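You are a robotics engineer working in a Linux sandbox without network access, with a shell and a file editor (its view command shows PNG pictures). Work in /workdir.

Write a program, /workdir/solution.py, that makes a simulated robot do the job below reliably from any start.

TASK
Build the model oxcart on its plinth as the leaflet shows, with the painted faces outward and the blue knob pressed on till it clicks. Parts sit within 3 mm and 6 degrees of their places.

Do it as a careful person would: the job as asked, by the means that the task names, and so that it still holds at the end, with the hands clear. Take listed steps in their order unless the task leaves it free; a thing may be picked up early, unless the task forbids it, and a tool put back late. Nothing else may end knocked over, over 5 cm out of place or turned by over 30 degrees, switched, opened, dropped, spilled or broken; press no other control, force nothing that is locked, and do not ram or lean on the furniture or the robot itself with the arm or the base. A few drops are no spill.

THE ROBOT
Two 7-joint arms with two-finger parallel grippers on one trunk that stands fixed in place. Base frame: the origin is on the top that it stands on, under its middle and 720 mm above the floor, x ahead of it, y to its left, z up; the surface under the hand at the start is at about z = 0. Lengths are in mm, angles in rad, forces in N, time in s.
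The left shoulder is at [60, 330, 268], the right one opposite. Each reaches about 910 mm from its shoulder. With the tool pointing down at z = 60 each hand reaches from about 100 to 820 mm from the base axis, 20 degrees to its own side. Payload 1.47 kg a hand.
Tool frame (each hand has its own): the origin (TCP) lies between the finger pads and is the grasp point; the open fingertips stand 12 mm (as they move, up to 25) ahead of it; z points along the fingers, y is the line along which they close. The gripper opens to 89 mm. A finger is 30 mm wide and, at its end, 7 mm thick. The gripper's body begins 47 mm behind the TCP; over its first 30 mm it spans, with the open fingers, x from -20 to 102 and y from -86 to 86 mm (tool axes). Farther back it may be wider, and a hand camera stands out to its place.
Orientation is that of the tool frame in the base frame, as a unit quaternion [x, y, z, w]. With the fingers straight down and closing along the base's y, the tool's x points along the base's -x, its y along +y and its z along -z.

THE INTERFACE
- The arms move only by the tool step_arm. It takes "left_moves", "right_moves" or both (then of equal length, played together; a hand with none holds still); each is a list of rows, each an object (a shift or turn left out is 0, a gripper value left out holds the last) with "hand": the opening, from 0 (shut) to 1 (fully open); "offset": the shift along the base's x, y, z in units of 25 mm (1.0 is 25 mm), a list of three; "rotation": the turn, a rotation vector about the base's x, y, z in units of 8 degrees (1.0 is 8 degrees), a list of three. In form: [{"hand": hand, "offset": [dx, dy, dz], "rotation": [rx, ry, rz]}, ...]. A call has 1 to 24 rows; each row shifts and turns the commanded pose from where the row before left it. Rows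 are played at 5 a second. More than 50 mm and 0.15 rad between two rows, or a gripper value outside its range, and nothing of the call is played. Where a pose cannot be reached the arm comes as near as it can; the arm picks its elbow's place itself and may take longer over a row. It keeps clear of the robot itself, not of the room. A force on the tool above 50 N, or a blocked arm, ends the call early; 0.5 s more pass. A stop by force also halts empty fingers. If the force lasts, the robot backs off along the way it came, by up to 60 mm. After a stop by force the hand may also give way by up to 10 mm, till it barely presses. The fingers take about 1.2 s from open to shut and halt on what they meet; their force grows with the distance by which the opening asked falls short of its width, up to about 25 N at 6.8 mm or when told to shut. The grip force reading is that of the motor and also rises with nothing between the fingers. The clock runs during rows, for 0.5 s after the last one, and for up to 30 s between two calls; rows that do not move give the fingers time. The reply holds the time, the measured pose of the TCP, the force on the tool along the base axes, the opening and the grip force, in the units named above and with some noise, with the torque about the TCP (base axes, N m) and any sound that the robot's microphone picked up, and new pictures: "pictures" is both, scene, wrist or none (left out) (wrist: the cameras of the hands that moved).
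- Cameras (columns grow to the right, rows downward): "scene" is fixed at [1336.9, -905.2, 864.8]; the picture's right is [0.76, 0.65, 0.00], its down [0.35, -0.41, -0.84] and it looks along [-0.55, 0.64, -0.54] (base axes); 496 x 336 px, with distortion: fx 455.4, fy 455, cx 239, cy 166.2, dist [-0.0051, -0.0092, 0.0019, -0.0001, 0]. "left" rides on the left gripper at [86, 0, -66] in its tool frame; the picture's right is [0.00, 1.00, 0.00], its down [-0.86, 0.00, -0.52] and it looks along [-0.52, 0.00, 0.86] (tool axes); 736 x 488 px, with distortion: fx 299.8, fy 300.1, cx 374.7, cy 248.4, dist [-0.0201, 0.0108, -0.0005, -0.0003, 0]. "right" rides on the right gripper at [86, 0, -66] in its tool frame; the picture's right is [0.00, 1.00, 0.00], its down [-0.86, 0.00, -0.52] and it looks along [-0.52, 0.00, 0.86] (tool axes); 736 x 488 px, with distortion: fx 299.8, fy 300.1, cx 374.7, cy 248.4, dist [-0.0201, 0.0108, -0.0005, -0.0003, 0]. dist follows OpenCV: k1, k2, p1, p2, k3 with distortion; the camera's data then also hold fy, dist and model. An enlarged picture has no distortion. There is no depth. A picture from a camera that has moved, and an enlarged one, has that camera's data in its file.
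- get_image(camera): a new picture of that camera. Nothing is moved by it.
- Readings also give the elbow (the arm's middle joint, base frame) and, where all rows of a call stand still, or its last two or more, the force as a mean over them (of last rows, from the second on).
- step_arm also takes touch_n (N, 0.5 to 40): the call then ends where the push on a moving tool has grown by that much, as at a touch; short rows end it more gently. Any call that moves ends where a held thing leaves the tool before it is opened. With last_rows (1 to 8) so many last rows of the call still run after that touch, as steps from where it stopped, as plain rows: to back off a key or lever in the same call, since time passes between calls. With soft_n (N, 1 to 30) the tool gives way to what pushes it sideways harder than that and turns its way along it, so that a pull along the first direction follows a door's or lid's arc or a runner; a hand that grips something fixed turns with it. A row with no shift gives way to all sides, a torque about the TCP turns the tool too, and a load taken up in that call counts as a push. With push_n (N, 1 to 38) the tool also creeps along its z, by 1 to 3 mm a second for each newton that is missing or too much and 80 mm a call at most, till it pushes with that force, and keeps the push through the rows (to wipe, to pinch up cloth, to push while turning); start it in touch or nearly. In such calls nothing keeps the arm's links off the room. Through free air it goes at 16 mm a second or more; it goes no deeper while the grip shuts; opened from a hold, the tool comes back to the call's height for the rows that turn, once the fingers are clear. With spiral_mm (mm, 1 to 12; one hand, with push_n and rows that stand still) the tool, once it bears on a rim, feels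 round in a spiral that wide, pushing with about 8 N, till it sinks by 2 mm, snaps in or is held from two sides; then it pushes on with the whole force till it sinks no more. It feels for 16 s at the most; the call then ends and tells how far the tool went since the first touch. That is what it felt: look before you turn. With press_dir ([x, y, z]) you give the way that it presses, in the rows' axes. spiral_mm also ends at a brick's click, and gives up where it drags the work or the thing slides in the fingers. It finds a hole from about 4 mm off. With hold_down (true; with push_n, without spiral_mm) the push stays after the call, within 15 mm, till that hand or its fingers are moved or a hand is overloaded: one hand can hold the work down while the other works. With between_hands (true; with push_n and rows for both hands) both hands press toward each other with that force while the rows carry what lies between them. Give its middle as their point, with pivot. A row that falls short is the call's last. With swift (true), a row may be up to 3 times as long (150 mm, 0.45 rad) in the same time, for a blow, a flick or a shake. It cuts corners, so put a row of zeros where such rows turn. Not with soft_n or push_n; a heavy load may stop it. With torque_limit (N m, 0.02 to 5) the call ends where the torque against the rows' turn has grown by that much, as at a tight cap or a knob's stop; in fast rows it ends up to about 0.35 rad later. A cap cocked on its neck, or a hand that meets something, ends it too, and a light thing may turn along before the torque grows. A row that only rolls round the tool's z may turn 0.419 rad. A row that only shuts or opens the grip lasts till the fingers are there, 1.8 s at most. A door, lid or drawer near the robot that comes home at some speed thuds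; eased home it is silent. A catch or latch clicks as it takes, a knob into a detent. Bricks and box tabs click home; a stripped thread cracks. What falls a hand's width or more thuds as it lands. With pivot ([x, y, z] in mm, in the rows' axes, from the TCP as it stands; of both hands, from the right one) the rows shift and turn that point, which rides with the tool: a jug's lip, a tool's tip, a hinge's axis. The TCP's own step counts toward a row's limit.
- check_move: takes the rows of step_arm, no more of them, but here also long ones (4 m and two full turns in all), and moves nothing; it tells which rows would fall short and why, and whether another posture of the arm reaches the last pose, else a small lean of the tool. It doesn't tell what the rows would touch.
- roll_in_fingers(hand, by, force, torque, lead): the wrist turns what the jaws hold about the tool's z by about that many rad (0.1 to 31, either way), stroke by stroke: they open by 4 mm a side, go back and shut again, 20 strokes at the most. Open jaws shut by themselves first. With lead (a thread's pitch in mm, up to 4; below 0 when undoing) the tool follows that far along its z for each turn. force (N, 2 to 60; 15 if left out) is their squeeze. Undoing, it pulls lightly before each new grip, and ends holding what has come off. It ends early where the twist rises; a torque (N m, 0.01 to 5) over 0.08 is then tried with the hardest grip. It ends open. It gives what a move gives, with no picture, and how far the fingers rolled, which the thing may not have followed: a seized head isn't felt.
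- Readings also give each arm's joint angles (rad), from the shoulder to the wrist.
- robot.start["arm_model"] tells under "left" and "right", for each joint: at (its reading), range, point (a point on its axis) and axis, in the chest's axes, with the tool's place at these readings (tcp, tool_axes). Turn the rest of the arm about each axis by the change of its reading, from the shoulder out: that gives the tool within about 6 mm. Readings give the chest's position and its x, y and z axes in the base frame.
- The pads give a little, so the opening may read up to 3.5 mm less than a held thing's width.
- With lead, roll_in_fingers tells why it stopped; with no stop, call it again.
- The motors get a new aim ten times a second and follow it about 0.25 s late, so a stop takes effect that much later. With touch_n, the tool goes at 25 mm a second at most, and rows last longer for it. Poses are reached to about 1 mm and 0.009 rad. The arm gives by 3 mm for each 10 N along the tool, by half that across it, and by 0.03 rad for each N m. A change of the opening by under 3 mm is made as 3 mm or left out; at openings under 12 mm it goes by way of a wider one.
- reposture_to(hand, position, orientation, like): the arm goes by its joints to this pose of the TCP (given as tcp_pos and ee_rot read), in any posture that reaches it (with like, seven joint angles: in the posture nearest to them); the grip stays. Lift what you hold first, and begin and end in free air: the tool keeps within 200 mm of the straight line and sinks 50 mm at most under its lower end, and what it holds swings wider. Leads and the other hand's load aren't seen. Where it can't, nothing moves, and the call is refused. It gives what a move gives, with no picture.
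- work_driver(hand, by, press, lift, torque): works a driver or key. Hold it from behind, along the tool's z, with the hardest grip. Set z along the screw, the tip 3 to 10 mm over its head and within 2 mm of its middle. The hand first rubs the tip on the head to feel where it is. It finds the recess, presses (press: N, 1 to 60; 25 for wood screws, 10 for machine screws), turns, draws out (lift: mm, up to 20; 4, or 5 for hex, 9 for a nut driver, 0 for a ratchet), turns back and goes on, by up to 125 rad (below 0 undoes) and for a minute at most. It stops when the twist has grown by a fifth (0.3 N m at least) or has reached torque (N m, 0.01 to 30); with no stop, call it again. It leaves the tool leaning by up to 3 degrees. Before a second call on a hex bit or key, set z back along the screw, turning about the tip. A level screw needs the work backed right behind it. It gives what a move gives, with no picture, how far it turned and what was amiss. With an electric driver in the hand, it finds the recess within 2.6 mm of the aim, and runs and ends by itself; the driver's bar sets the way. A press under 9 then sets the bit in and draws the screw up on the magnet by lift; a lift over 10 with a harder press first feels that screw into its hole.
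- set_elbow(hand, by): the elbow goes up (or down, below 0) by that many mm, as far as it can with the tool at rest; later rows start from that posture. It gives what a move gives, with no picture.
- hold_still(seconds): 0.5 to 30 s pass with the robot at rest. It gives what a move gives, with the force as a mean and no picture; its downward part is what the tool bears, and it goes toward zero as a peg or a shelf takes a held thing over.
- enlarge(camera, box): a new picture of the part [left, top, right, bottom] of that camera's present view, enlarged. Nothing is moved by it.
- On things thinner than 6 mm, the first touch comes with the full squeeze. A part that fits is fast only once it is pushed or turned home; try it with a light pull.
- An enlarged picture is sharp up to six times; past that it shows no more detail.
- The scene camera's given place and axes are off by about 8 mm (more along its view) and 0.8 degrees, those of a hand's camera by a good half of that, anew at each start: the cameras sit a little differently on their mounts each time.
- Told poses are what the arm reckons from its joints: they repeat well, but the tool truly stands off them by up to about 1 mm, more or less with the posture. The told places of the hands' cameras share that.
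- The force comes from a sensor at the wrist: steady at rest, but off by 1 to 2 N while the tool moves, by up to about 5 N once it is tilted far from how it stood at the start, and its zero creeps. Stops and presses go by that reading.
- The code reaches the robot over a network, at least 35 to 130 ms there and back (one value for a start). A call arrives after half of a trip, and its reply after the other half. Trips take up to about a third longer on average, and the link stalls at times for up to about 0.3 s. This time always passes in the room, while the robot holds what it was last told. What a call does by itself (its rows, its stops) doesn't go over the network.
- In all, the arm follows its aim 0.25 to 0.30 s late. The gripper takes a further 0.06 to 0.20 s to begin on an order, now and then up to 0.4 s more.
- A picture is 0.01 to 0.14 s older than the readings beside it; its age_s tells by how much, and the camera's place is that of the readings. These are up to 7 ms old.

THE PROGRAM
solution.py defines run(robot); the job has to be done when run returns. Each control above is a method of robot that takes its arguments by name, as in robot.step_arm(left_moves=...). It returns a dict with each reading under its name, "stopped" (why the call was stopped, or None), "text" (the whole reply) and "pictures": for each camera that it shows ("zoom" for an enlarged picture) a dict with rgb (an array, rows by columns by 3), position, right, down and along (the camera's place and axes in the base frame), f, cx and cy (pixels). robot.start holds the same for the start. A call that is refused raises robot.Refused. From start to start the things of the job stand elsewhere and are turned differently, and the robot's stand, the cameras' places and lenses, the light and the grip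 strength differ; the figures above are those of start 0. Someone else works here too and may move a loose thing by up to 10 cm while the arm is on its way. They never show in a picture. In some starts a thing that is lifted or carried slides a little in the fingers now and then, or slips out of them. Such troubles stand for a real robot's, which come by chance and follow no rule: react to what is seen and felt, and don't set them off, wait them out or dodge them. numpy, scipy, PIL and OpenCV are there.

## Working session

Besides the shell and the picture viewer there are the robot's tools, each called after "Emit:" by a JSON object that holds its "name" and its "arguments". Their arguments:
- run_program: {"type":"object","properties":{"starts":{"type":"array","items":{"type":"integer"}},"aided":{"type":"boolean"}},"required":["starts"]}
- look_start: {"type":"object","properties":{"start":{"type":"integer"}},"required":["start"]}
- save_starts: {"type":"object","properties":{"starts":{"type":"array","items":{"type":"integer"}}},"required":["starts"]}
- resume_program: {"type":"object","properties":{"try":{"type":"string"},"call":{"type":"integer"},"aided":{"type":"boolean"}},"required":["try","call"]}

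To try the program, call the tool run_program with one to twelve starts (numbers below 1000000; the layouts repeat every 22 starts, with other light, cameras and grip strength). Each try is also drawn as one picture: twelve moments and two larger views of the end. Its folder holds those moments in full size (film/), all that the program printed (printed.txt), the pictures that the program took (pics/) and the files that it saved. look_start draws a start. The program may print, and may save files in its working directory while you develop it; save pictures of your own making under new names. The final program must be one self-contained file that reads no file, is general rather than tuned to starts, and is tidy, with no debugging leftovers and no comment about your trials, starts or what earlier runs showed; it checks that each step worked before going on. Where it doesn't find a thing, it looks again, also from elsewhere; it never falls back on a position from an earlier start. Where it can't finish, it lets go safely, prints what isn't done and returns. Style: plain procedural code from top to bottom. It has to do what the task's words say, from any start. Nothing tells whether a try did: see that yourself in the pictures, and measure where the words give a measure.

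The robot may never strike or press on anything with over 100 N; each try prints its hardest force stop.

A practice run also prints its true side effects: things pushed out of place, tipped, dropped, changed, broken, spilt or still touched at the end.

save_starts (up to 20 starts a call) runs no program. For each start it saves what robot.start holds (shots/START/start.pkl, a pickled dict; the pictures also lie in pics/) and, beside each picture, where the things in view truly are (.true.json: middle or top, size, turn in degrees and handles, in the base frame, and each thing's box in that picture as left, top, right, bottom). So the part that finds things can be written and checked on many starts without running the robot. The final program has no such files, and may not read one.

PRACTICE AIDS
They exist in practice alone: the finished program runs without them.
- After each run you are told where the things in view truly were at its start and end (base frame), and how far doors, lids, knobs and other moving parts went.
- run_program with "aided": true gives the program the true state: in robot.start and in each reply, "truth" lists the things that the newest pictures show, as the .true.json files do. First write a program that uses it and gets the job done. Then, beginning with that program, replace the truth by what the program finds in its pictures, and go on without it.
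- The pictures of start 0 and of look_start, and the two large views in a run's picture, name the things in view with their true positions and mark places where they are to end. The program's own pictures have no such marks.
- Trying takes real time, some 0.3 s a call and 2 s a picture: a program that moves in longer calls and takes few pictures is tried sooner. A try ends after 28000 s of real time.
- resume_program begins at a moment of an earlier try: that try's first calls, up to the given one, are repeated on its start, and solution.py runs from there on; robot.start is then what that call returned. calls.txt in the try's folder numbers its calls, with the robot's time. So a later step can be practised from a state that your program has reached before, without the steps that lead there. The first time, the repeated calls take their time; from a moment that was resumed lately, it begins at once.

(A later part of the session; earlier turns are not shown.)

```bash
cd /workdir/dev; for r in 028_start45 029_start1 032_start67 028_start57 030_start79 028_start50 032_start72 024_start17 030_start61 024_start20 030_start64; do echo $r $(grep "search leaflet" ../runs/$r/log.txt); done; cat ../src/e_find.py | sed -n 1,320p
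```

```text
028_start45 search leaflet 16 0.29[260. -20. -0. -1. 0.] 0.23[235. -23. 0. -8. 0.] cpu 59
029_start1 search leaflet 16 0.54[282. -6. 0. 6. 0.] 0.47[273. -17. -0. 3. 0.] 0.28[254. -21. -0. -3. 0.] cpu 56
032_start67 search leaflet 16 0.66[283. -14. 0. 6. 1.] 0.66[283. -14. 0. 6. 1.] cpu 157
028_start57 search leaflet 16 0.27[272. -34. 0. -6. 0.] 0.25[254. -36. 0. -11. 0.] cpu 61
030_start79 search leaflet 16 0.63[298. -26. -0. 2. 1.] 0.31[274. -34. 0. -5. 0.] 0.29[271. -34. 0. -6. 0.] cpu 75
028_start50 search leaflet 16 0.43[285. -38. -0. -2. 0.] 0.36[281. -39. -0. -3. 0.] cpu 57
032_start72 search leaflet 16 0.69[298. -34. 0. 3. 0.] 0.68[298. -34. 0. 3. 0.] cpu 75
024_start17 search leaflet 16 0.23[247. -30. -0. -3. 0.] 0.23[235. -31. -0. -7. 0.] cpu 57
030_start61 search leaflet 16 0.64[281. -19. 0. 7. 1.] 0.26[253. -26. 0. -1. 0.] 0.26[251. -28. -0. -2. 0.] cpu 57
024_start20 search leaflet 16 0.31[262. -33. -0. -1. 0.] 0.29[256. -36. -0. -3. 0.] cpu 55
030_start64 search leaflet 16 0.66[285. -26. -0. 6. 0.] 0.64[285. -26. -0. 6. 0.] cpu 52


# ---------------------------------------------------------------- colours

TABLE_COLOUR = np.array([139.0, 87.0, 48.0])
# Paint, how common it is, then the mean and the spread of log(red / green), log(blue / green) and log brightness.
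SHADES = [("table", 0.6, 0.51, -0.62, 4.0, 0.07, 0.1, 0.3), ("table", 4, 0.43, -0.53, 4.53, 0.04, 0.07, 0.15),
          ("tray", 0.5, 0.26, -0.28, 4.1, 0.06, 0.06, 0.3), ("tray", 1.2, 0.21, -0.27, 4.72, 0.03, 0.04, 0.17),
          ("dark", 0.2, 0.6, -0.45, 3.6, 0.07, 0.11, 0.3), ("dark", 0.5, 0.45, -0.26, 4.18, 0.06, 0.05, 0.17),
          ("dark", 0.3, 0.31, -0.18, 4.53, 0.06, 0.04, 0.2), ("room", 0.7, 0.66, -0.14, 4.27, 0.07, 0.05, 0.2),
          ("red", 0.7, 1.17, -0.44, 3.73, 0.22, 0.12, 0.3), ("red", 0.5, 0.88, -0.27, 4.39, 0.22, 0.1, 0.25),
          ("blue", 0.3, 0.05, 0.2, 3.6, 0.15, 0.15, 0.46), ("blue", 0.7, -0.26, 0.4, 3.95, 0.14, 0.12, 0.35),
          ("yellow", 0.3, 0.38, -1.27, 4.3, 0.06, 0.28, 0.26), ("yellow", 0.7, 0.32, -1.1, 4.85, 0.05, 0.22, 0.17),
          ("green", 0.4, -0.3, -0.57, 3.9, 0.18, 0.1, 0.25), ("green", 0.6, -0.48, -0.52, 4.48, 0.14, 0.08, 0.2),
          ("wood", 0.5, 0.33, -0.5, 4.45, 0.06, 0.05, 0.24), ("wood", 1, 0.27, -0.46, 4.97, 0.04, 0.05, 0.17),
          ("wood", 0.8, 0.26, -0.46, 4.6, 0.04, 0.05, 0.28), ("brass", 0.08, 0.34, -0.73, 4.62, 0.04, 0.08, 0.16),
          ("brass", 0.25, 0.56, -1.1, 3.68, 0.08, 0.2, 0.2), ("brass", 0.25, 0.43, -0.82, 4.14, 0.06, 0.14, 0.2),
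          ("black", 0.7, 0.18, -0.1, 3.55, 0.1, 0.09, 0.33), ("paper", 1, 0.1, -0.12, 5.25, 0.04, 0.04, 0.2)]
TINT_LOW, TINT_STEP, TINT_BINS = np.array([-1.0, -1.9, 2.4]), np.array([0.025, 0.025, 0.2]), (112, 112, 16)


@functools.lru_cache(None)
def paint_chances():
    """For each paint and each bin of colours, the chance that such a pixel shows that paint."""
    tints = TINT_LOW + TINT_STEP * (np.indices(TINT_BINS).reshape(3, -1).T + 0.5)
    chances = np.zeros((len(PAINTS), len(tints)), np.float32)
    for paint, weight, *numbers in SHADES:
        mean, spread = np.reshape(numbers, (2, 3))
        chances[PAINTS.index(paint)] += weight / spread.prod() * (1 + (((tints - mean) / spread) ** 2).sum(1) / 12) ** -7.5
    chances /= chances.sum(0) + 0.1
    for paint, lookalike, share in (("red", "room", 0.33), ("brass", "yellow", 0.5), ("black", "blue", 0.33)):
        chances[PAINTS.index(paint)] += share * chances[PAINTS.index(lookalike)]
    return chances


def tint_of(rgb):
    logs = np.log(rgb + 8)
    return np.stack([logs[..., 0] - logs[..., 1], logs[..., 2] - logs[..., 1], logs.mean(-1)], axis=-1)


def balance_colours(views):
    """Sets a camera's colour gains so that the table top has its usual colour."""
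    spots = np.mgrid[250:700:8, -500:500:8, 0:1].reshape(3, -1).T
    pixels = [project(view, inverse(camera_pose(view)), spots) for view in views]
    colours = np.concatenate([sample(view["rgb"], at[None])[0][in_picture(view, at)] for view, at in zip(views, pixels)])
    gain = np.ones(3)
    for width in (0.25, 0.15, 0.15):
        like = (np.abs(tint_of(colours * gain) - tint_of(TABLE_COLOUR)) < (width, width, 0.7)).all(1)
        gain = TABLE_COLOUR / np.median(colours[like], axis=0)
    STATE["gains"][views[0]["hand"]] = gain.astype(np.float32)


def colour_bins(hand, rgb):
    cells = ((tint_of(rgb * STATE["gains"][hand]) - TINT_LOW) / TINT_STEP).astype(np.int32)
    return np.ravel_multi_index(np.moveaxis(cells, -1, 0), TINT_BINS, mode="clip").astype(np.int32)


def tint_bins(view):
    if "bins" not in view:
        view["bins"] = colour_bins(view["hand"], view["rgb"])
    return view["bins"]


# ---------------------------------------------------------------- finding things

def table_area():
    """The lowest and the highest corner of the part of the table that lies before the robot."""
    return pose_of(STATE["tables"])[:2, 3] + np.array([(-560, -550), (5, 550)])


def known_scene(view, but=None):
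    """The view with, for every third pixel, the depth of the nearest known thing and the paint it accounts for (255: any)."""
    rows, columns = (np.array(view["rgb"].shape[:2]) + 2) // 3
    rays = np.stack([*np.meshgrid(np.arange(columns) * 3 + 1, np.arange(rows) * 3 + 1), np.ones((rows, columns))], -1)
    rays = (rays @ np.linalg.inv(view["lens"]).T).astype(np.float32)
    depth, claimed = np.full((rows, columns), 1e4, np.float32), np.zeros((rows, columns), np.uint8)
    to_camera = inverse(camera_pose(view))
    for shape, pose in blockers_in(view, but):
        pose = to_camera @ pose
        solids = [solid for solid in shape["solids"] if not solid.get("flat")]
        for solid, planes in zip(solids, np.split(shape["planes"], shape["first_plane"][1:])):
            pixels = project(view, pose, solid["corners"]) / 3
            (left, top), (right, bottom) = np.clip([pixels.min(0), pixels.max(0) + 1], 0, (columns, rows)).astype(int)
            if left == right or top == bottom or carry(pose, solid["corners"])[:, 2].max() < 5:
                continue
            normals = pose[:3, :3] @ planes[:, :3].T
            rates = rays[top:bottom, left:right] @ normals.astype(np.float32) + np.float32(1e-12)
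            crossings = (pose[:3, 3] @ normals - planes[:, 3]).astype(np.float32) / rates
            enter, leave = np.where(rates < 0, crossings, 0).max(2), np.where(rates > 0, crossings, 1e4).min(2)
            nearer = (enter < leave) & (enter < depth[top:bottom, left:right])
            depth[top:bottom, left:right][nearer] = enter[nearer]
            claimed[top:bottom, left:right][nearer] = PAINTS.index(solid["paint"]) if solid["paint"] in ("tray", "dark") else 255
    return dict(view, bins=tint_bins(view), to_camera=to_camera, depth=depth, claimed=cv2.dilate(claimed, np.ones((3, 3))))


def paint_evidence(scene, points, paints):
    """From -1 to 1: whether the picture shows these paints at these points; 0 where it cannot tell."""
    pixels = project(scene, scene["to_camera"], points)
    distance = points @ scene["to_camera"][2, :3] + scene["to_camera"][2, 3]
    shown = in_picture(scene, pixels, 1) & (distance > 20) & (distance < 620)
    columns, rows = np.moveaxis(np.where(shown[..., None], pixels + 0.5, 0).astype(np.int32), -1, 0)
    shown &= scene["depth"][rows // 3, columns // 3] > distance - 4
    evidence = np.minimum(3 * paint_chances()[paints, scene["bins"][rows, columns]] - 1, 1)
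    claimed = scene["claimed"][rows // 3, columns // 3]
    return np.where(((claimed == 255) | (claimed == paints)) & (evidence > 0), 0.25, 1) * evidence * shown, shown


def merit(shape, poses, scenes, count):
    """How well each of these poses of a shape explains the colours in the pictures."""
    skin = shape["skin"][(shape["skin"][:, 6] > 1) & ((shape["skin"][:, 3:6] @ poses[:, 2, :3].T).max(1) > -0.8)][:count]
    turns = poses[:, :3, :3].transpose(0, 2, 1)
    points, normals = skin[:, :3] @ turns + poses[:, None, :3, 3], skin[:, 3:6] @ turns
    total = np.zeros(len(poses))
    for scene in scenes:
        facing = np.maximum(dot(unit(inverse(scene["to_camera"])[:3, 3] - points), normals), 0)
        total += (facing * paint_evidence(scene, points, skin[:, 6].astype(int))[0]).mean(1)
    return 4 * total / len(scenes)


def moved_poses(pose, frame, steps):
    """A pose moved by each of the steps, which count in the given frame."""
    moves = np.tile(np.eye(4), (len(steps), 1, 1))
    moves[:, :3, :3], moves[:, :3, 3] = Rotation.from_rotvec(steps[:, 3:]).as_matrix(), steps[:, :3]
    return frame @ moves @ inverse(frame) @ pose


def best_pose_near(shape, pose, frame, spread, scenes, rounds=8):
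    """Searches about a pose, in ever narrower random steps, for the one that best explains the colours."""
    mean, width = np.zeros(6), spread
    for _ in range(rounds):
        steps = mean + width * STATE["dice"].normal(size=(120, 6))
        merits = merit(shape, moved_poses(pose, frame, steps), scenes, 120 + 2 * int(shape["radius"]))
        merits -= 0.002 * ((steps / spread) ** 2).sum(1)
        best = np.argsort(-merits)[:14]
        mean, width = steps[best].mean(0), 0.35 * width + 0.75 * steps[best].std(0)
    return merits[best].mean(), moved_poses(pose, frame, mean[None])[0]


def agreement(thing, views):
    """The shares of a thing's outline and of its paint that the views bear out, and how many of its points they show."""
    edges, paints = [], []
    for view in views:
        line = seen_outline(thing, view)
        if line is None:
            continue
        pose, camera = pose_of(thing, view["stances"]), camera_pose(view)
        gaps, clarity, _ = find_edges(view, inverse(camera) @ pose, line, 2.0)
        edges += list((np.minimum(2 * clarity, 1) * (np.abs(gaps) < 0.5 + line["pixel"]))[line["rim"]])
        skin = shape_of(thing["kind"])["skin"][:400]
        points = carry(pose, skin[:, :3])
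        pixels = project(view, inverse(camera), points)
        facing = dot(unit(camera[:3, 3] - points), skin[:, 3:6] @ pose[:3, :3].T) > 0.3
        keep = np.flatnonzero(facing & (skin[:, 6] > 1) & in_picture(view, pixels))
        keep = keep[~hidden(points[keep], camera[:3, 3], blockers_in(view, thing) + [(shape_of(thing["kind"]), pose)])]
        columns, rows = (pixels[keep] + 0.5).astype(int).T
        paints += list(paint_chances()[skin[keep, 6].astype(int), tint_bins(view)[rows, columns]])
    return sum(edges) / (len(edges) + 3), sum(paints) / (len(paints) + 3), len(edges)


def ground_level(spot):
    """The height of the table, tray, plinth or cart floor under a spot."""
    level = 0.0
    for thing in STATE["things"]:
        if thing["kind"] in ("plinth", "body_tray", "wheel_tray", "floor"):
            corners, pose = SOLIDS[thing["kind"]][0]["corners"], pose_of(thing)
            inside = carry(inverse(pose), np.r_[spot[:2], pose[2, 3]])[:2]
            if (inside > corners.min(0)[:2]).all() and (inside < corners.max(0)[:2]).all():
                level = max(level, carry(pose, corners)[:, 2].mean() + np.ptp(corners[:, 2]) / 2)
    return level


def on_ground(kind, pose):
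    """A thing's pose, shifted so that it touches level ground with its centre over the origin."""
    corners = carry(pose, shape_of(kind)["corners"])
    return shift(*-(corners.min(0) + corners.max(0))[:2] / 2, -corners[:, 2].min()) @ pose


def rests_of(kind):
    """The ways in which a thing can rest on level ground."""
    upright, on_end, on_flank, upended = np.eye(4), turn(X, 90), turn(Y, 90), turn(X, 180)
    turns = dict(wheel=[on_end, turn(X, -90), upright], pin=[upright, on_end], sack=[upright, on_end], knob=[upright, on_end],
                 chassis=[upright, upended], side=[on_end, turn(X, -90)], gate=[on_end, upright], bar=[upright, on_flank],
                 yoke=[upright, on_flank, upended])
    return [on_ground(kind, rest) for rest in turns.get(kind, [upright])]


def likely_spots(shape, scenes, area, heights, count):
    """The places in an area where most of a shape's chief paint shows that nothing known accounts for."""
    paints = shape["skin"][:, 6].astype(int)
    size = np.sqrt(sum(ConvexHull(solid["corners"]).area for solid in shape["solids"] if not solid.get("flat"))) / 8
    cell = max(4.0, size / 4)
    grid = np.stack(np.meshgrid(*(np.arange(low, high, cell) for low, high in np.transpose(area)), heights, indexing="ij"), -1)
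    votes, seen = np.zeros(grid.shape[:3]), np.zeros(grid.shape[:3])
    for scene in scenes:
        evidence, shown = paint_evidence(scene, grid, np.bincount(paints[paints > 1]).argmax())
        votes, seen = votes + np.maximum(evidence, 0), seen + shown
    votes *= grid[..., 2] < cv2.dilate(height_map("left"), np.ones((9, 9)))[cells_of(grid)] + shape["radius"] + 10
    votes = cv2.GaussianBlur(votes / (seen + 1.5), (0, 0), size / cell / 1.5).reshape(-1)
    grid, spots = grid.reshape(-1, 3), []
    while len(spots) < count and votes.max() > 0.01:
        spots.append(grid[votes.argmax()])
        votes[np.linalg.norm(grid - spots[-1], axis=1) < 2.5 * size] = 0
    return spots


def rough_guesses(kind, scenes, area, rests, anyhow):
    """Poses of a thing that roughly explain the colours in an area, best first: (merit, pose, its ground pose, scenes)."""
    shape, dice = shape_of(kind), STATE["dice"]
    heights = np.arange(8, 180, 12) if anyhow else np.unique([carry(rest, shape["centre"])[2].round() + 4 for rest in rests])
    guesses = []
    for spot in likely_spots(shape, scenes, area, heights, 4 if shape["radius"] > 150 else 6):
        near = [scene for scene in scenes if in_picture(scene, project(scene, scene["to_camera"], spot), -shape["radius"] / 2)]
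        starts = [(shift(*spot[:2], ground_level(spot)) @ rest, (1, 1, 0, 0, 0, 1), 250) for rest in rests]
        starts += [(shift(*spot - shape["centre"]), np.ones(6), 1000)] * bool(anyhow)
        for (pose, free, count), quarter in itertools.product(starts * bool(near), range(4)):
            if quarter and not all(free) and abs(pose[2, :3] @ SPIN_AXIS.get(kind, 0 * X)) > 0.9:
                continue
            steps = np.c_[dice.normal(0, 0.2 * shape["radius"] + 1, (count, 3)), dice.uniform(-np.pi, np.pi, (count, 2)),
                          (dice.random(count) + quarter - 2) * np.pi / 2] * free
            poses = moved_poses(pose, shift(*carry(pose, shape["centre"])), steps)
            merits = merit(shape, poses, near, 60 + int(shape["radius"])) * len(near) / (len(near) + 1)
            guesses.append((merits.max(), poses[merits.argmax()], not all(free), near))
    return sorted(guesses, key=lambda guess: -guess[0])


def likeness(thing, views):
    """From 0 to 1: how well the views bear out that a thing is where it is thought to be."""
    edges, paint, count = agreement(thing, views)
    return edges * paint * count / (count + 30)


def gap_under(thing):
    """How far a thing would float over the table and what stands on it; below zero where it would sink in."""
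    points = cloud_of(thing)[::2]
    gaps = [least_gap(shape_of(each["kind"]), pose_of(each), points) for each in STATE["things"] if not each.get("lost")]
    return min(gaps + [points[:, 2].min()])


def is_double(thing):
    """Whether a candidate is merely a known thing of its kind, seen again."""
    shape = shape_of(thing["kind"])
    inner = carry(pose_of(thing), shape["skin"][:200, :3] - 2 * shape["skin"][:200, 3:6])
    return any((depth_inside(shape, carry(inverse(pose_of(known)), inner)) < 0).mean() > 0.2
               for known in STATE["things"] if known["kind"] == thing["kind"] and not known.get("lost"))


def right_way_up(gate, views):
    """Turns a gate's pose over if the views show that the curls beside its flower reach farther down than up."""
    upright = 0.0
    for view in views:
        to_camera = inverse(camera_pose(view)) @ pose_of(gate)
        facing = unit(inverse(to_camera)[:3, 3])[1]
        curls = np.array([[(x, 3.2 * np.sign(facing), 28.4 + rise) for x in (-24, -21, 21, 24)] for rise in (12, -8.4, -12, 8.4)])
        upright += facing ** 2 * tint_of(sample(view["rgb"], project(view, to_camera, curls)))[..., 0].mean(1) @ (-1, -1, 1, 1)
    if upright < -0.5:
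        seat(gate, None, pose_of(gate) @ shift(0, 0, 56.8) @ turn(Y, 180), gate["slack"])


def settle(thing, views):
    """Fits a candidate to the views' edges and gives it a score."""
    radius = shape_of(thing["kind"])["radius"]
    adjust(views, [thing], [thing], [reach for reach in (30, 24, 18, 12, 9, 6, 4) if reach < radius / 9] + [3, 2, 2])
    odd = 0.005 * ((thing["step"] / thing["slack"]) ** 2).sum() + 0.05 * (pose_of(thing)[2, 2] < 0.8) + is_double(thing)
    if thing["slack"] is FREE:
        odd += 0.04
        seat(thing, None, pose_of(thing), slack((50, 50, 2), (5, 5, 50)))
    if thing["kind"] == "gate":
        right_way_up(thing, views)
    return likeness(thing, views) - odd - 0.03 * np.clip(abs(gap_under(thing)) - 1.5, 0, 10) * (radius < 150), thing


def variant_of(thing, scenes, attempt):
    """Another candidate worth trying: the thing a little aside, leaning otherwise, or turned over."""
    kind, shape, pose, dice = thing["kind"], shape_of(thing["kind"]), pose_of(thing), STATE["dice"]
    if shape["radius"] > 150:
        return seat(dict(kind=kind), None, pose @ twist(dice.normal(0, slack((25, 12, 0), (0, 0, 5)))), thing["slack"])
    if attempt < 3 or attempt > 5 and attempt % 2:
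        spread = slack(3, 15) if attempt < 3 else slack(3 + shape["radius"] / 6, 25)
        pose = best_pose_near(shape, pose, shift(*centre_of(thing)), spread, scenes)[1]
    else:
        change = turn(np.eye(3)[attempt % 3], 180) if attempt < 6 else twist(dice.normal(0, slack(2.5, 6)))
        pose = shift(0, 0, -gap_under(thing)) @ pose @ shift(*shape["centre"]) @ change @ shift(*-shape["centre"])
    return seat(dict(kind=kind), None, pose, FREE)


def search(kind, views, area, anyhow, hints=()):
    """Candidates for an unknown thing at rest on the ground, lying anyhow or near a hinted pose: (score, thing), best first."""
    shape = shape_of(kind)
    large = shape["radius"] > 150
    guesses = []
    scenes = [known_scene(view) for view in views]
    for _, pose, grounded, near in rough_guesses(kind, scenes, area, rests_of(kind), anyhow)[:8]:
        tilt = 12 if not grounded else 0.3 if large else 4
        rise = 6 if not grounded else tilt / 3
        spread = slack((2 + shape["radius"] / 8,) * 2 + (rise,), (tilt, tilt, 10))
        worth, better = best_pose_near(shape, pose, shift(*carry(pose, shape["centre"])), spread, near)
        thing = seat(dict(kind=kind), None, pose, slack((50, 50, rise), (tilt, tilt, 50)) if grounded else FREE)
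        guesses.append((worth * len(near) / (len(near) + 1), set_pose(thing, better), near))
    guesses.sort(key=lambda guess: -guess[0])
    things = [thing for _, thing, _ in guesses[:2 if large else 4]]
    if things and kind == "plinth":
        things[1:] = [seat(dict(kind=kind), None, pose_of(things[0]) @ HALF_TURN, things[0]["slack"])]
    found = [settle(thing, views) for thing in things + [seat(dict(kind=kind), None, hint, FREE) for hint in hints]]
    for attempt in range(18 if found else 0):
        found.sort(key=lambda pair: -pair[0])
        if found[0][0] < (0.5 if large else 0.4) or attempt < 6 and not large:
            found.append(settle(variant_of(found[0][1], scenes, attempt), views))
    return sorted(found, key=lambda pair: -pair[0])
```

```bash
cd /workdir/dev; cat vw.py; cat dry.py; cat ld.py; cat ../src/d_fit.py | sed -n 1,160p; grep -h "search full\|search plinth\|search leaflet" ../runs/03[02]_*/log.txt | awk '{print $2, substr($4,1,4)}' | sort | awk '{a[$1]=a[$1]" "$2} END{for(k in a) print k,a[k]}'
```

```text
"""views of an earlier run, offline"""
from ld import *
import json
from PIL import Image
_R={}
def replies(run):
    if run not in _R:
        d=glob.glob(f'/workdir/runs/{run}')[0]; n0,st,reps,_=pickle.load(open(d+'/replies.pkl','rb')); _R[run]=d,n0,reps
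    return _R[run]
def picture_calls(run,a=0,b=10**9):
    d,n0,reps=replies(run); return [n0+i+1 for i,(c,r) in enumerate(reps) if c in('get_image','enlarge') and a<=n0+i+1<=b]
def view(run,n):
    d,n0,reps=replies(run); i=n-n0-1
    STATE['errors']={h:dict(step=np.zeros(6),slack=STANCE_SLACK) for h in HANDS}
    for c,r in reps[max(0,i-3):i+1]: note_readings(r)
    (cam,p),=reps[i][1]['pictures'].items()
    pc=picture_calls(run); f=sorted(glob.glob(f'{d}/pics/*.png'),key=lambda f:int(f.split('/')[-1].split('_')[0]))[pc.index(n)-len(pc)]
    hand=cam if cam in HANDS else min(HANDS,key=lambda h:np.linalg.norm(carry(tool(h),CAMERA_AT)-p['position']))
    v=make_view(hand,dict(p,rgb=np.array(Image.open(f).convert('RGB'))),STATE['stances']); v['n']=n; return v
def draw(v,things,gain=1.2):
    im=np.clip(v['rgb']*gain,0,255).astype(np.uint8)
    for t in things:
        line=seen_outline(t,v)
        if line is None: continue
        for p in project(v,inverse(camera_pose(v))@pose_of(t,v['stances']),line['points']): cv2.circle(im,tuple((p*16).round().astype(int)),10,(0,255,255),-1,cv2.LINE_AA,4)
    cv2.putText(im,str(v['n']),(3,15),0,0.55,(255,255,0)); return Image.fromarray(im)
def upgrade(y=-35):
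    if 'tables' not in STATE:
        STATE['tables']=seat(dict(kind='tables'),None,shift(705,y,0),slack((20,40,0.01),(0.01,0.01,1))); STATE['things'].insert(0,STATE['tables'])
    STATE.setdefault('tried',[]); STATE.setdefault('heard','')
"""dry run of the planning with a kinematic robot and perfect sight.  dry.py RUN [from_step] [drop=kind,n]"""
import sys,os,pickle,glob,time,copy,numpy as np
import soldev as S
from soldev import *
from scipy.spatial.transform import Rotation as R
S.DEV['draw']=False
NOTES=[]
def note(s):
    if s[:28] not in [n[:28] for n in NOTES[-6:]]: NOTES.append(s)
    log('  NOTE',s)
class Fake:
    class Refused(Exception): pass
    def __init__(s):
        s.r=dict(text='',stopped=None)
        for h in HANDS:
            st=STATE['stances'][h]; s.r.update({h+'_width':st['width'],h+'_ft_force':[0,0,0]}); s.put(h,st['told'],st['angles'])
    def pose(s,h):
        T=shift(*s.r[h+'_tcp_pos']); T[:3,:3]=R.from_quat(s.r[h+'_ee_rot']).as_matrix(); return T
    def put(s,h,T,q):
        s.r[h+'_tcp_pos']=list(T[:3,3]); s.r[h+'_ee_rot']=list(R.from_matrix(T[:3,:3]).as_quat()); s.r[h+'_joint angles']=list(q)
    def check(s,h,T,around,part):
        loads=loads_of(h)[:None if part else 1]
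        g=min(gap_to(around['cloud'],sh,T@pl,1) for sh,pl in loads)
        if g<-1.5 and not DEV.get('loose'): note(f"HIT {DEV.get('step')} {h} call {DEV['n']} gap {g:.1f} at {brief(T)}")
    def step_arm(s,**k):
        r=dict(s.r)
        for h in HANDS:
            rows=k.get(h+'_moves',[]); around=rows and surroundings(h)
            for i,row in enumerate(rows):
                T=s.pose(h); T[:3,3]+=25*np.array(row.get('offset',[0,0,0])); T[:3,:3]=R.from_rotvec(np.radians(8)*np.array(row.get('rotation',[0,0,0]))).as_matrix()@T[:3,:3]
                q=np.array(s.r[h+'_joint angles']); a=angles_for(h,T,q)
                if a is None: note(f"NOIK {DEV.get('step')} {h} call {DEV['n']} {brief(T)}"); a=q
                s.put(h,T,a)
                if 'hand' in row: s.r[h+'_width']=row['hand']*88.8 or DEV.get('w',0)
                elif i%3==0 or i==len(rows)-1: s.check(h,T,around,np.linalg.norm(row['offset'])*25>8.5)
                if k.get('touch_n')==3 and held_by(h) and DEV.get('putting'):
                    t=held_by(h)[0]; c=carry(T@inverse(STATE['stances'][h]['told'])@pose_of(t),shape_of(t['kind'])['corners'])
                    if c[:,2].min()<ground_level(c.mean(0))+0.8: return dict(s.r,stopped="row's line")
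        return dict(s.r)
    def reposture_to(s,hand,position,orientation,like):
        T=shift(*position); T[:3,:3]=R.from_quat(orientation).as_matrix(); s.put(hand,T,like); return dict(s.r)
    def hold_still(s,seconds): return dict(s.r,heard='snap' if len(steps_left())==0 else None)
def s_look(hand,spot=None):
    return dict(hand=hand,stances=dict(STATE['stances']),on_tool=shift(*CAMERA_AT),n=DEV['n'])
S.look=s_look; S.refit=lambda *a:None; S.make_sure_of=lambda *a:1.; S.adjust=lambda *a:None; S.likeness=lambda *a:1.; S.agreement=lambda *a:(1.,1.,100); S.floor_forces=lambda z:(13,0)
S.find_again=lambda t:t.update(lost=False); S.snapshot=lambda n:None
def wrap(name,before=None,after=None):
    f=getattr(S,name)
    def g(*a,**k):
        before and before(*a,**k)
        try: return f(*a,**k)
        finally: after and after(*a,**k)
    setattr(S,name,g)
def counted(plan):
    DEV['w']=plan['width']-0.7; DEV.setdefault('takes',[]).append(f"{plan['thing']['kind'][:4]}{'>' if 'meeting' in plan else ':'}{plan['hand'][0]}{plan['cost']:.0f}")
wrap('take',counted,lambda p:DEV.update(w=0))
wrap('let_go',lambda h,*a:DEV.update(last_t=held_by(h)[0]),lambda *a:DEV['last_t'].update(step=np.zeros(6)))
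wrap('put_down',lambda h:DEV.update(putting=True),lambda h:DEV.update(putting=False))
for n in ('press_knob','lay_floor'): wrap(n,lambda *a:DEV.update(loose=True),lambda *a:DEV.update(loose=False))
def start(run,snap='chassis',out='/tmp/dry'):
    n,st=pickle.load(open(f'/workdir/runs/{run}/s_{snap}.pkl' if '/' not in run else run,'rb')); STATE.clear(); STATE.update(st); STATE.setdefault('shaken',False); STATE.setdefault('refused',[])
    for h in HANDS: STATE['errors'][h]['step']=np.zeros(6); STATE['aims'][h]=STATE['stances'][h]['told']
    STATE['robot']=Fake(); os.makedirs(out,exist_ok=True); DEV.update(out=out,f=None,n=0,troubles=[],takes=[],t0=time.process_time(),step=None,replies=[]); NOTES.clear()
def save(f): pickle.dump((DEV['n'],{k:v for k,v in STATE.items() if k!='robot'}),open(f,'wb'))
def report(tag,end):
    print(tag,end,'calls',DEV['n'],'cpu %.0f'%(time.process_time()-DEV['t0']),' '.join(DEV['takes']),'|',*DEV['troubles'][:6],'|',*NOTES[:4],flush=True)
if __name__=='__main__':
    for run in sys.argv[1:]:
        out='/tmp/dry/'+run.split('start')[1]; start(run,out=out)
        S.snapshot=lambda n:save(f"{out}/s_{n.replace(' ','_')}.pkl")
        try: S.build_cart(); S.stand_clear(); end='OK'
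        except (Trouble,SystemExit) as e: end='FAIL '+DEV['step']
        report(run,end)
import pickle,glob,numpy as np,sol
from sol import *
np.set_printoptions(precision=2,suppress=True,linewidth=200)
def load(run,name):
    n,st=pickle.load(open(glob.glob(f'/workdir/runs/{run}/s_{name}.pkl')[0],'rb')); STATE.update(st); return n
def brief(P): return np.r_[P[:3, 3], np.degrees(np.arctan2(P[1, 0], P[0, 0])), np.degrees(np.arccos(np.clip(abs(P[2, 2]), 0, 1)))].round(1)
def put(hand,pose,width=None):
    s=STATE['stances'][hand]; STATE['stances'][hand]=dict(s,told=pose,angles=angles_for(hand,pose),width=s['width'] if width is None else width); STATE['aims'][hand]=pose


# ---------------------------------------------------------------- fitting things to pictures

def slack(shifts, degrees):
    """How far a pose may plausibly be off: mm along and degrees about the three axes."""
    return np.r_[np.broadcast_to(shifts, 3), np.radians(np.broadcast_to(degrees, 3))]


FREE, RESTING = slack(20, 20), slack((20, 20, 0.5), (0.4, 0.4, 20))
STANCE_SLACK, MOUNT_SLACK = slack(0.45, 0.08), slack((4, 4, 8), 0.5)
SPIN_AXIS = dict(wheel=Y, pin=Z, sack=Z, knob=Z)


def seat(thing, parent, pose, play):
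    """Ties a thing to its parent: None for the table, a hand's name, or another thing."""
    thing.update(parent=parent, seat=pose, step=np.zeros(6), slack=play)
    return thing


def step_frame(thing, stances=None):
    """The frame in which a thing's step from its seat counts: its parent's axes at its own origin."""
    parent = thing["parent"]
    if parent is None:
        frame = np.eye(4)
    elif isinstance(parent, str):
        frame = tool_pose((stances or STATE["stances"])[parent])
    else:
        frame = pose_of(parent, stances)
    return frame @ shift(*thing["seat"][:3, 3])


def pose_of(thing, stances=None):
    return step_frame(thing, stances) @ twist(thing["step"]) @ shift(*-thing["seat"][:3, 3]) @ thing["seat"]


def set_pose(thing, pose):
    """Puts a thing at a pose, keeping its seat. A round thing is not turned about its own axis."""
    axis = SPIN_AXIS.get(thing["kind"], np.zeros(3))
    pose = pose @ twist(np.r_[0, 0, 0, axis * (untwist(inverse(pose) @ pose_of(thing))[3:] @ axis)])
    thing["step"] = untwist(inverse(step_frame(thing)) @ pose @ inverse(thing["seat"]) @ shift(*thing["seat"][:3, 3]))
    return thing


def centre_of(thing):
    return carry(pose_of(thing), shape_of(thing["kind"])["centre"])


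def cloud_of(thing):
    return carry(pose_of(thing), shape_of(thing["kind"])["cloud"])


def root_of(thing):
    """The lowest of the things on which a thing sits."""
    return root_of(thing["parent"]) if isinstance(thing["parent"], dict) else thing


def among(thing, things):
    return any(thing is member for member in things)


def blockers_in(view, but=None):
    """The shapes and poses of all that may hide something in this view."""
    stances = view["stances"]
    return ([(hand_shape(round(stance["width"]), hand != view["hand"]), tool_pose(stance)) for hand, stance in stances.items()]
            + [(shape_of(thing["kind"]), pose_of(thing, stances))
               for thing in STATE["things"] if thing is not but and not root_of(thing).get("lost")])


def seen_outline(thing, view):
    """The outline of a thing in a view, or None where it is too far off or too little of it shows."""
    pose, shape = pose_of(thing, view["stances"]), shape_of(thing["kind"])
    centre = carry(inverse(camera_pose(view)) @ pose, shape["centre"])
    if np.linalg.norm(centre) > 560 + shape["radius"] or np.linalg.norm(centre[:2]) > 1.5 * centre[2] + 1.8 * shape["radius"]:
        return None
    line = outline(shape, pose, view, [] if thing["kind"] == "fingers" else blockers_in(view, thing))
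    return line if len(line["points"]) > 4 else None


def movers_of(thing, view):
    """Every unknown that moves a thing in a view: (unknown, frame of its step, sign)."""
    stances = view["stances"]
    own = stances[view["hand"]]
    movers = [(STATE["mounts"][view["hand"]], camera_pose(view), -1), (own["error"], tool_pose(own), -1)]
    while isinstance(thing, dict):
        movers.append((thing, shift(*pose_of(thing, stances)[:3, 3] - step_frame(thing, stances)[:3, 3]) @ step_frame(thing, stances), 1))
        thing = thing["parent"]
    return movers + ([(stances[thing]["error"], tool_pose(stances[thing]), 1)] if thing else [])


def adjust(views, things, unknowns, reaches, more=()):
    """Moves the unknowns (things, tool errors, camera mounts) till the things' outlines lie on the pictures' edges.

    Each reach is how far (mm) one round looks for edges; more holds further (view, thing) pairs.
    Returns each unknown's remaining uncertainty.
    """
    columns = {id(unknown): slice(6 * i, 6 * i + 6) for i, unknown in enumerate(unknowns)}
    stiffness = np.concatenate([unknown["slack"] for unknown in unknowns]) ** -2
    for reach in reaches:
        matrix, pull = np.diag(stiffness), -stiffness * np.concatenate([unknown["step"] for unknown in unknowns])
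        for view, thing in [*itertools.product(views, things), *more]:
            line = seen_outline(thing, view)
            if line is None:
                continue
            pose = pose_of(thing, view["stances"])
            gaps, clarity, fitting = find_edges(view, inverse(camera_pose(view)) @ pose, line, reach)
            weights = clarity * fitting / ((1.5 * line["pixel"]) ** 2 + 0.25 ** 2)
            weights /= (1 + (gaps / np.maximum(reach / 4, 0.6 * line["pixel"])) ** 2) ** 1.5
            points, across = carry(pose, line["points"]), line["across"] @ pose[:3, :3].T
            slopes = []
            for unknown, frame, sign in movers_of(thing, view):
                if id(unknown) in columns:
                    rates = np.c_[across @ frame[:3, :3], np.cross(points - frame[:3, 3], across) @ frame[:3, :3]]
                    slopes.append((columns[id(unknown)], sign * rates))
            for rows, first in slopes:
                pull[rows] += first.T @ (weights * gaps)
                for others, second in slopes:
                    matrix[rows, others] += first.T @ (weights[:, None] * second)
        for unknown in unknowns:
            if unknown.get("kind") in SPIN_AXIS:
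                spin = np.r_[0, 0, 0, (twist(unknown["step"]) @ unknown["seat"])[:3, :3] @ SPIN_AXIS[unknown["kind"]]]
                matrix[columns[id(unknown)], columns[id(unknown)]] += 1e8 * np.outer(spin, spin)
        change = np.linalg.solve(matrix, pull)
        for unknown in unknowns:
            step, further = unknown["step"], change[columns[id(unknown)]]
            unknown["step"] = np.r_[step[:3] + further[:3], untwist(twist(further) @ twist(step))[3:]]
    return np.sqrt(np.diag(np.linalg.inv(matrix))).reshape(-1, 6)


def errors_in(views):
    """The errors of the told tool poses that bear on these views, each once."""
    return list({id(stance["error"]): stance["error"] for view in views for stance in view["stances"].values()}.values())


def calibrate_on_fingers(views):
    """Finds how a camera sits on its hand from where the open fingers stand in all of its pictures."""
    view = dict(views[0], rgb=np.sort([np.minimum(view["rgb"], 120) for view in views], axis=0)[-3:].mean(0))
    fingers, mount = seat(dict(kind="fingers"), view["hand"], np.eye(4), FREE), STATE["mounts"][view["hand"]]
    line = seen_outline(fingers, view)
    points, across = line["points"][line["rim"]], line["across"][line["rim"]]
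    light = np.log(view["rgb"].max(2) + 10)

    def contrast(offset):
        to_camera = inverse(view["on_tool"] @ shift(*offset))
        inner, outer = (sample(light, project(view, to_camera, points[None] + k * across)) for k in (-1.5, 1.5))
        return np.minimum(outer - inner, 0.6).mean()

    offsets = list(itertools.product(np.arange(-15, 16, 1.5), np.arange(-15, 16, 1.5), np.arange(-27, 28, 3.0)))
    mount["step"] = np.r_[max(offsets, key=contrast), 0, 0, 0]
    adjust([view], [fingers], [mount], (2.5, 2, 1.5, 1, 1))
    return view, fingers
plinth  0.39 0.41 0.43 0.43 0.44 0.45 0.46 0.47 0.47 0.47 0.48 0.50 0.51 0.51 0.51 0.53 0.54 0.54 0.57 0.57 0.58 0.59 0.59 0.62
leaflet  0.54 0.61 0.61 0.61 0.61 0.61 0.61 0.62 0.62 0.63 0.63 0.63 0.63 0.64 0.65 0.66 0.66 0.66 0.66 0.66 0.67 0.68 0.69 0.69
full_wheel_tray  0.44 0.44 0.49 0.50 0.50 0.50 0.50 0.50 0.51 0.51 0.52 0.53 0.54 0.55 0.56 0.56 0.57 0.59 0.59 0.62 0.64 0.64 0.69 0.70
full_body_tray  0.41 0.43 0.44 0.44 0.45 0.45 0.48 0.48 0.49 0.49 0.50 0.51 0.51 0.51 0.52 0.52 0.52 0.53 0.55 0.56 0.59 0.59 0.63 0.66
```

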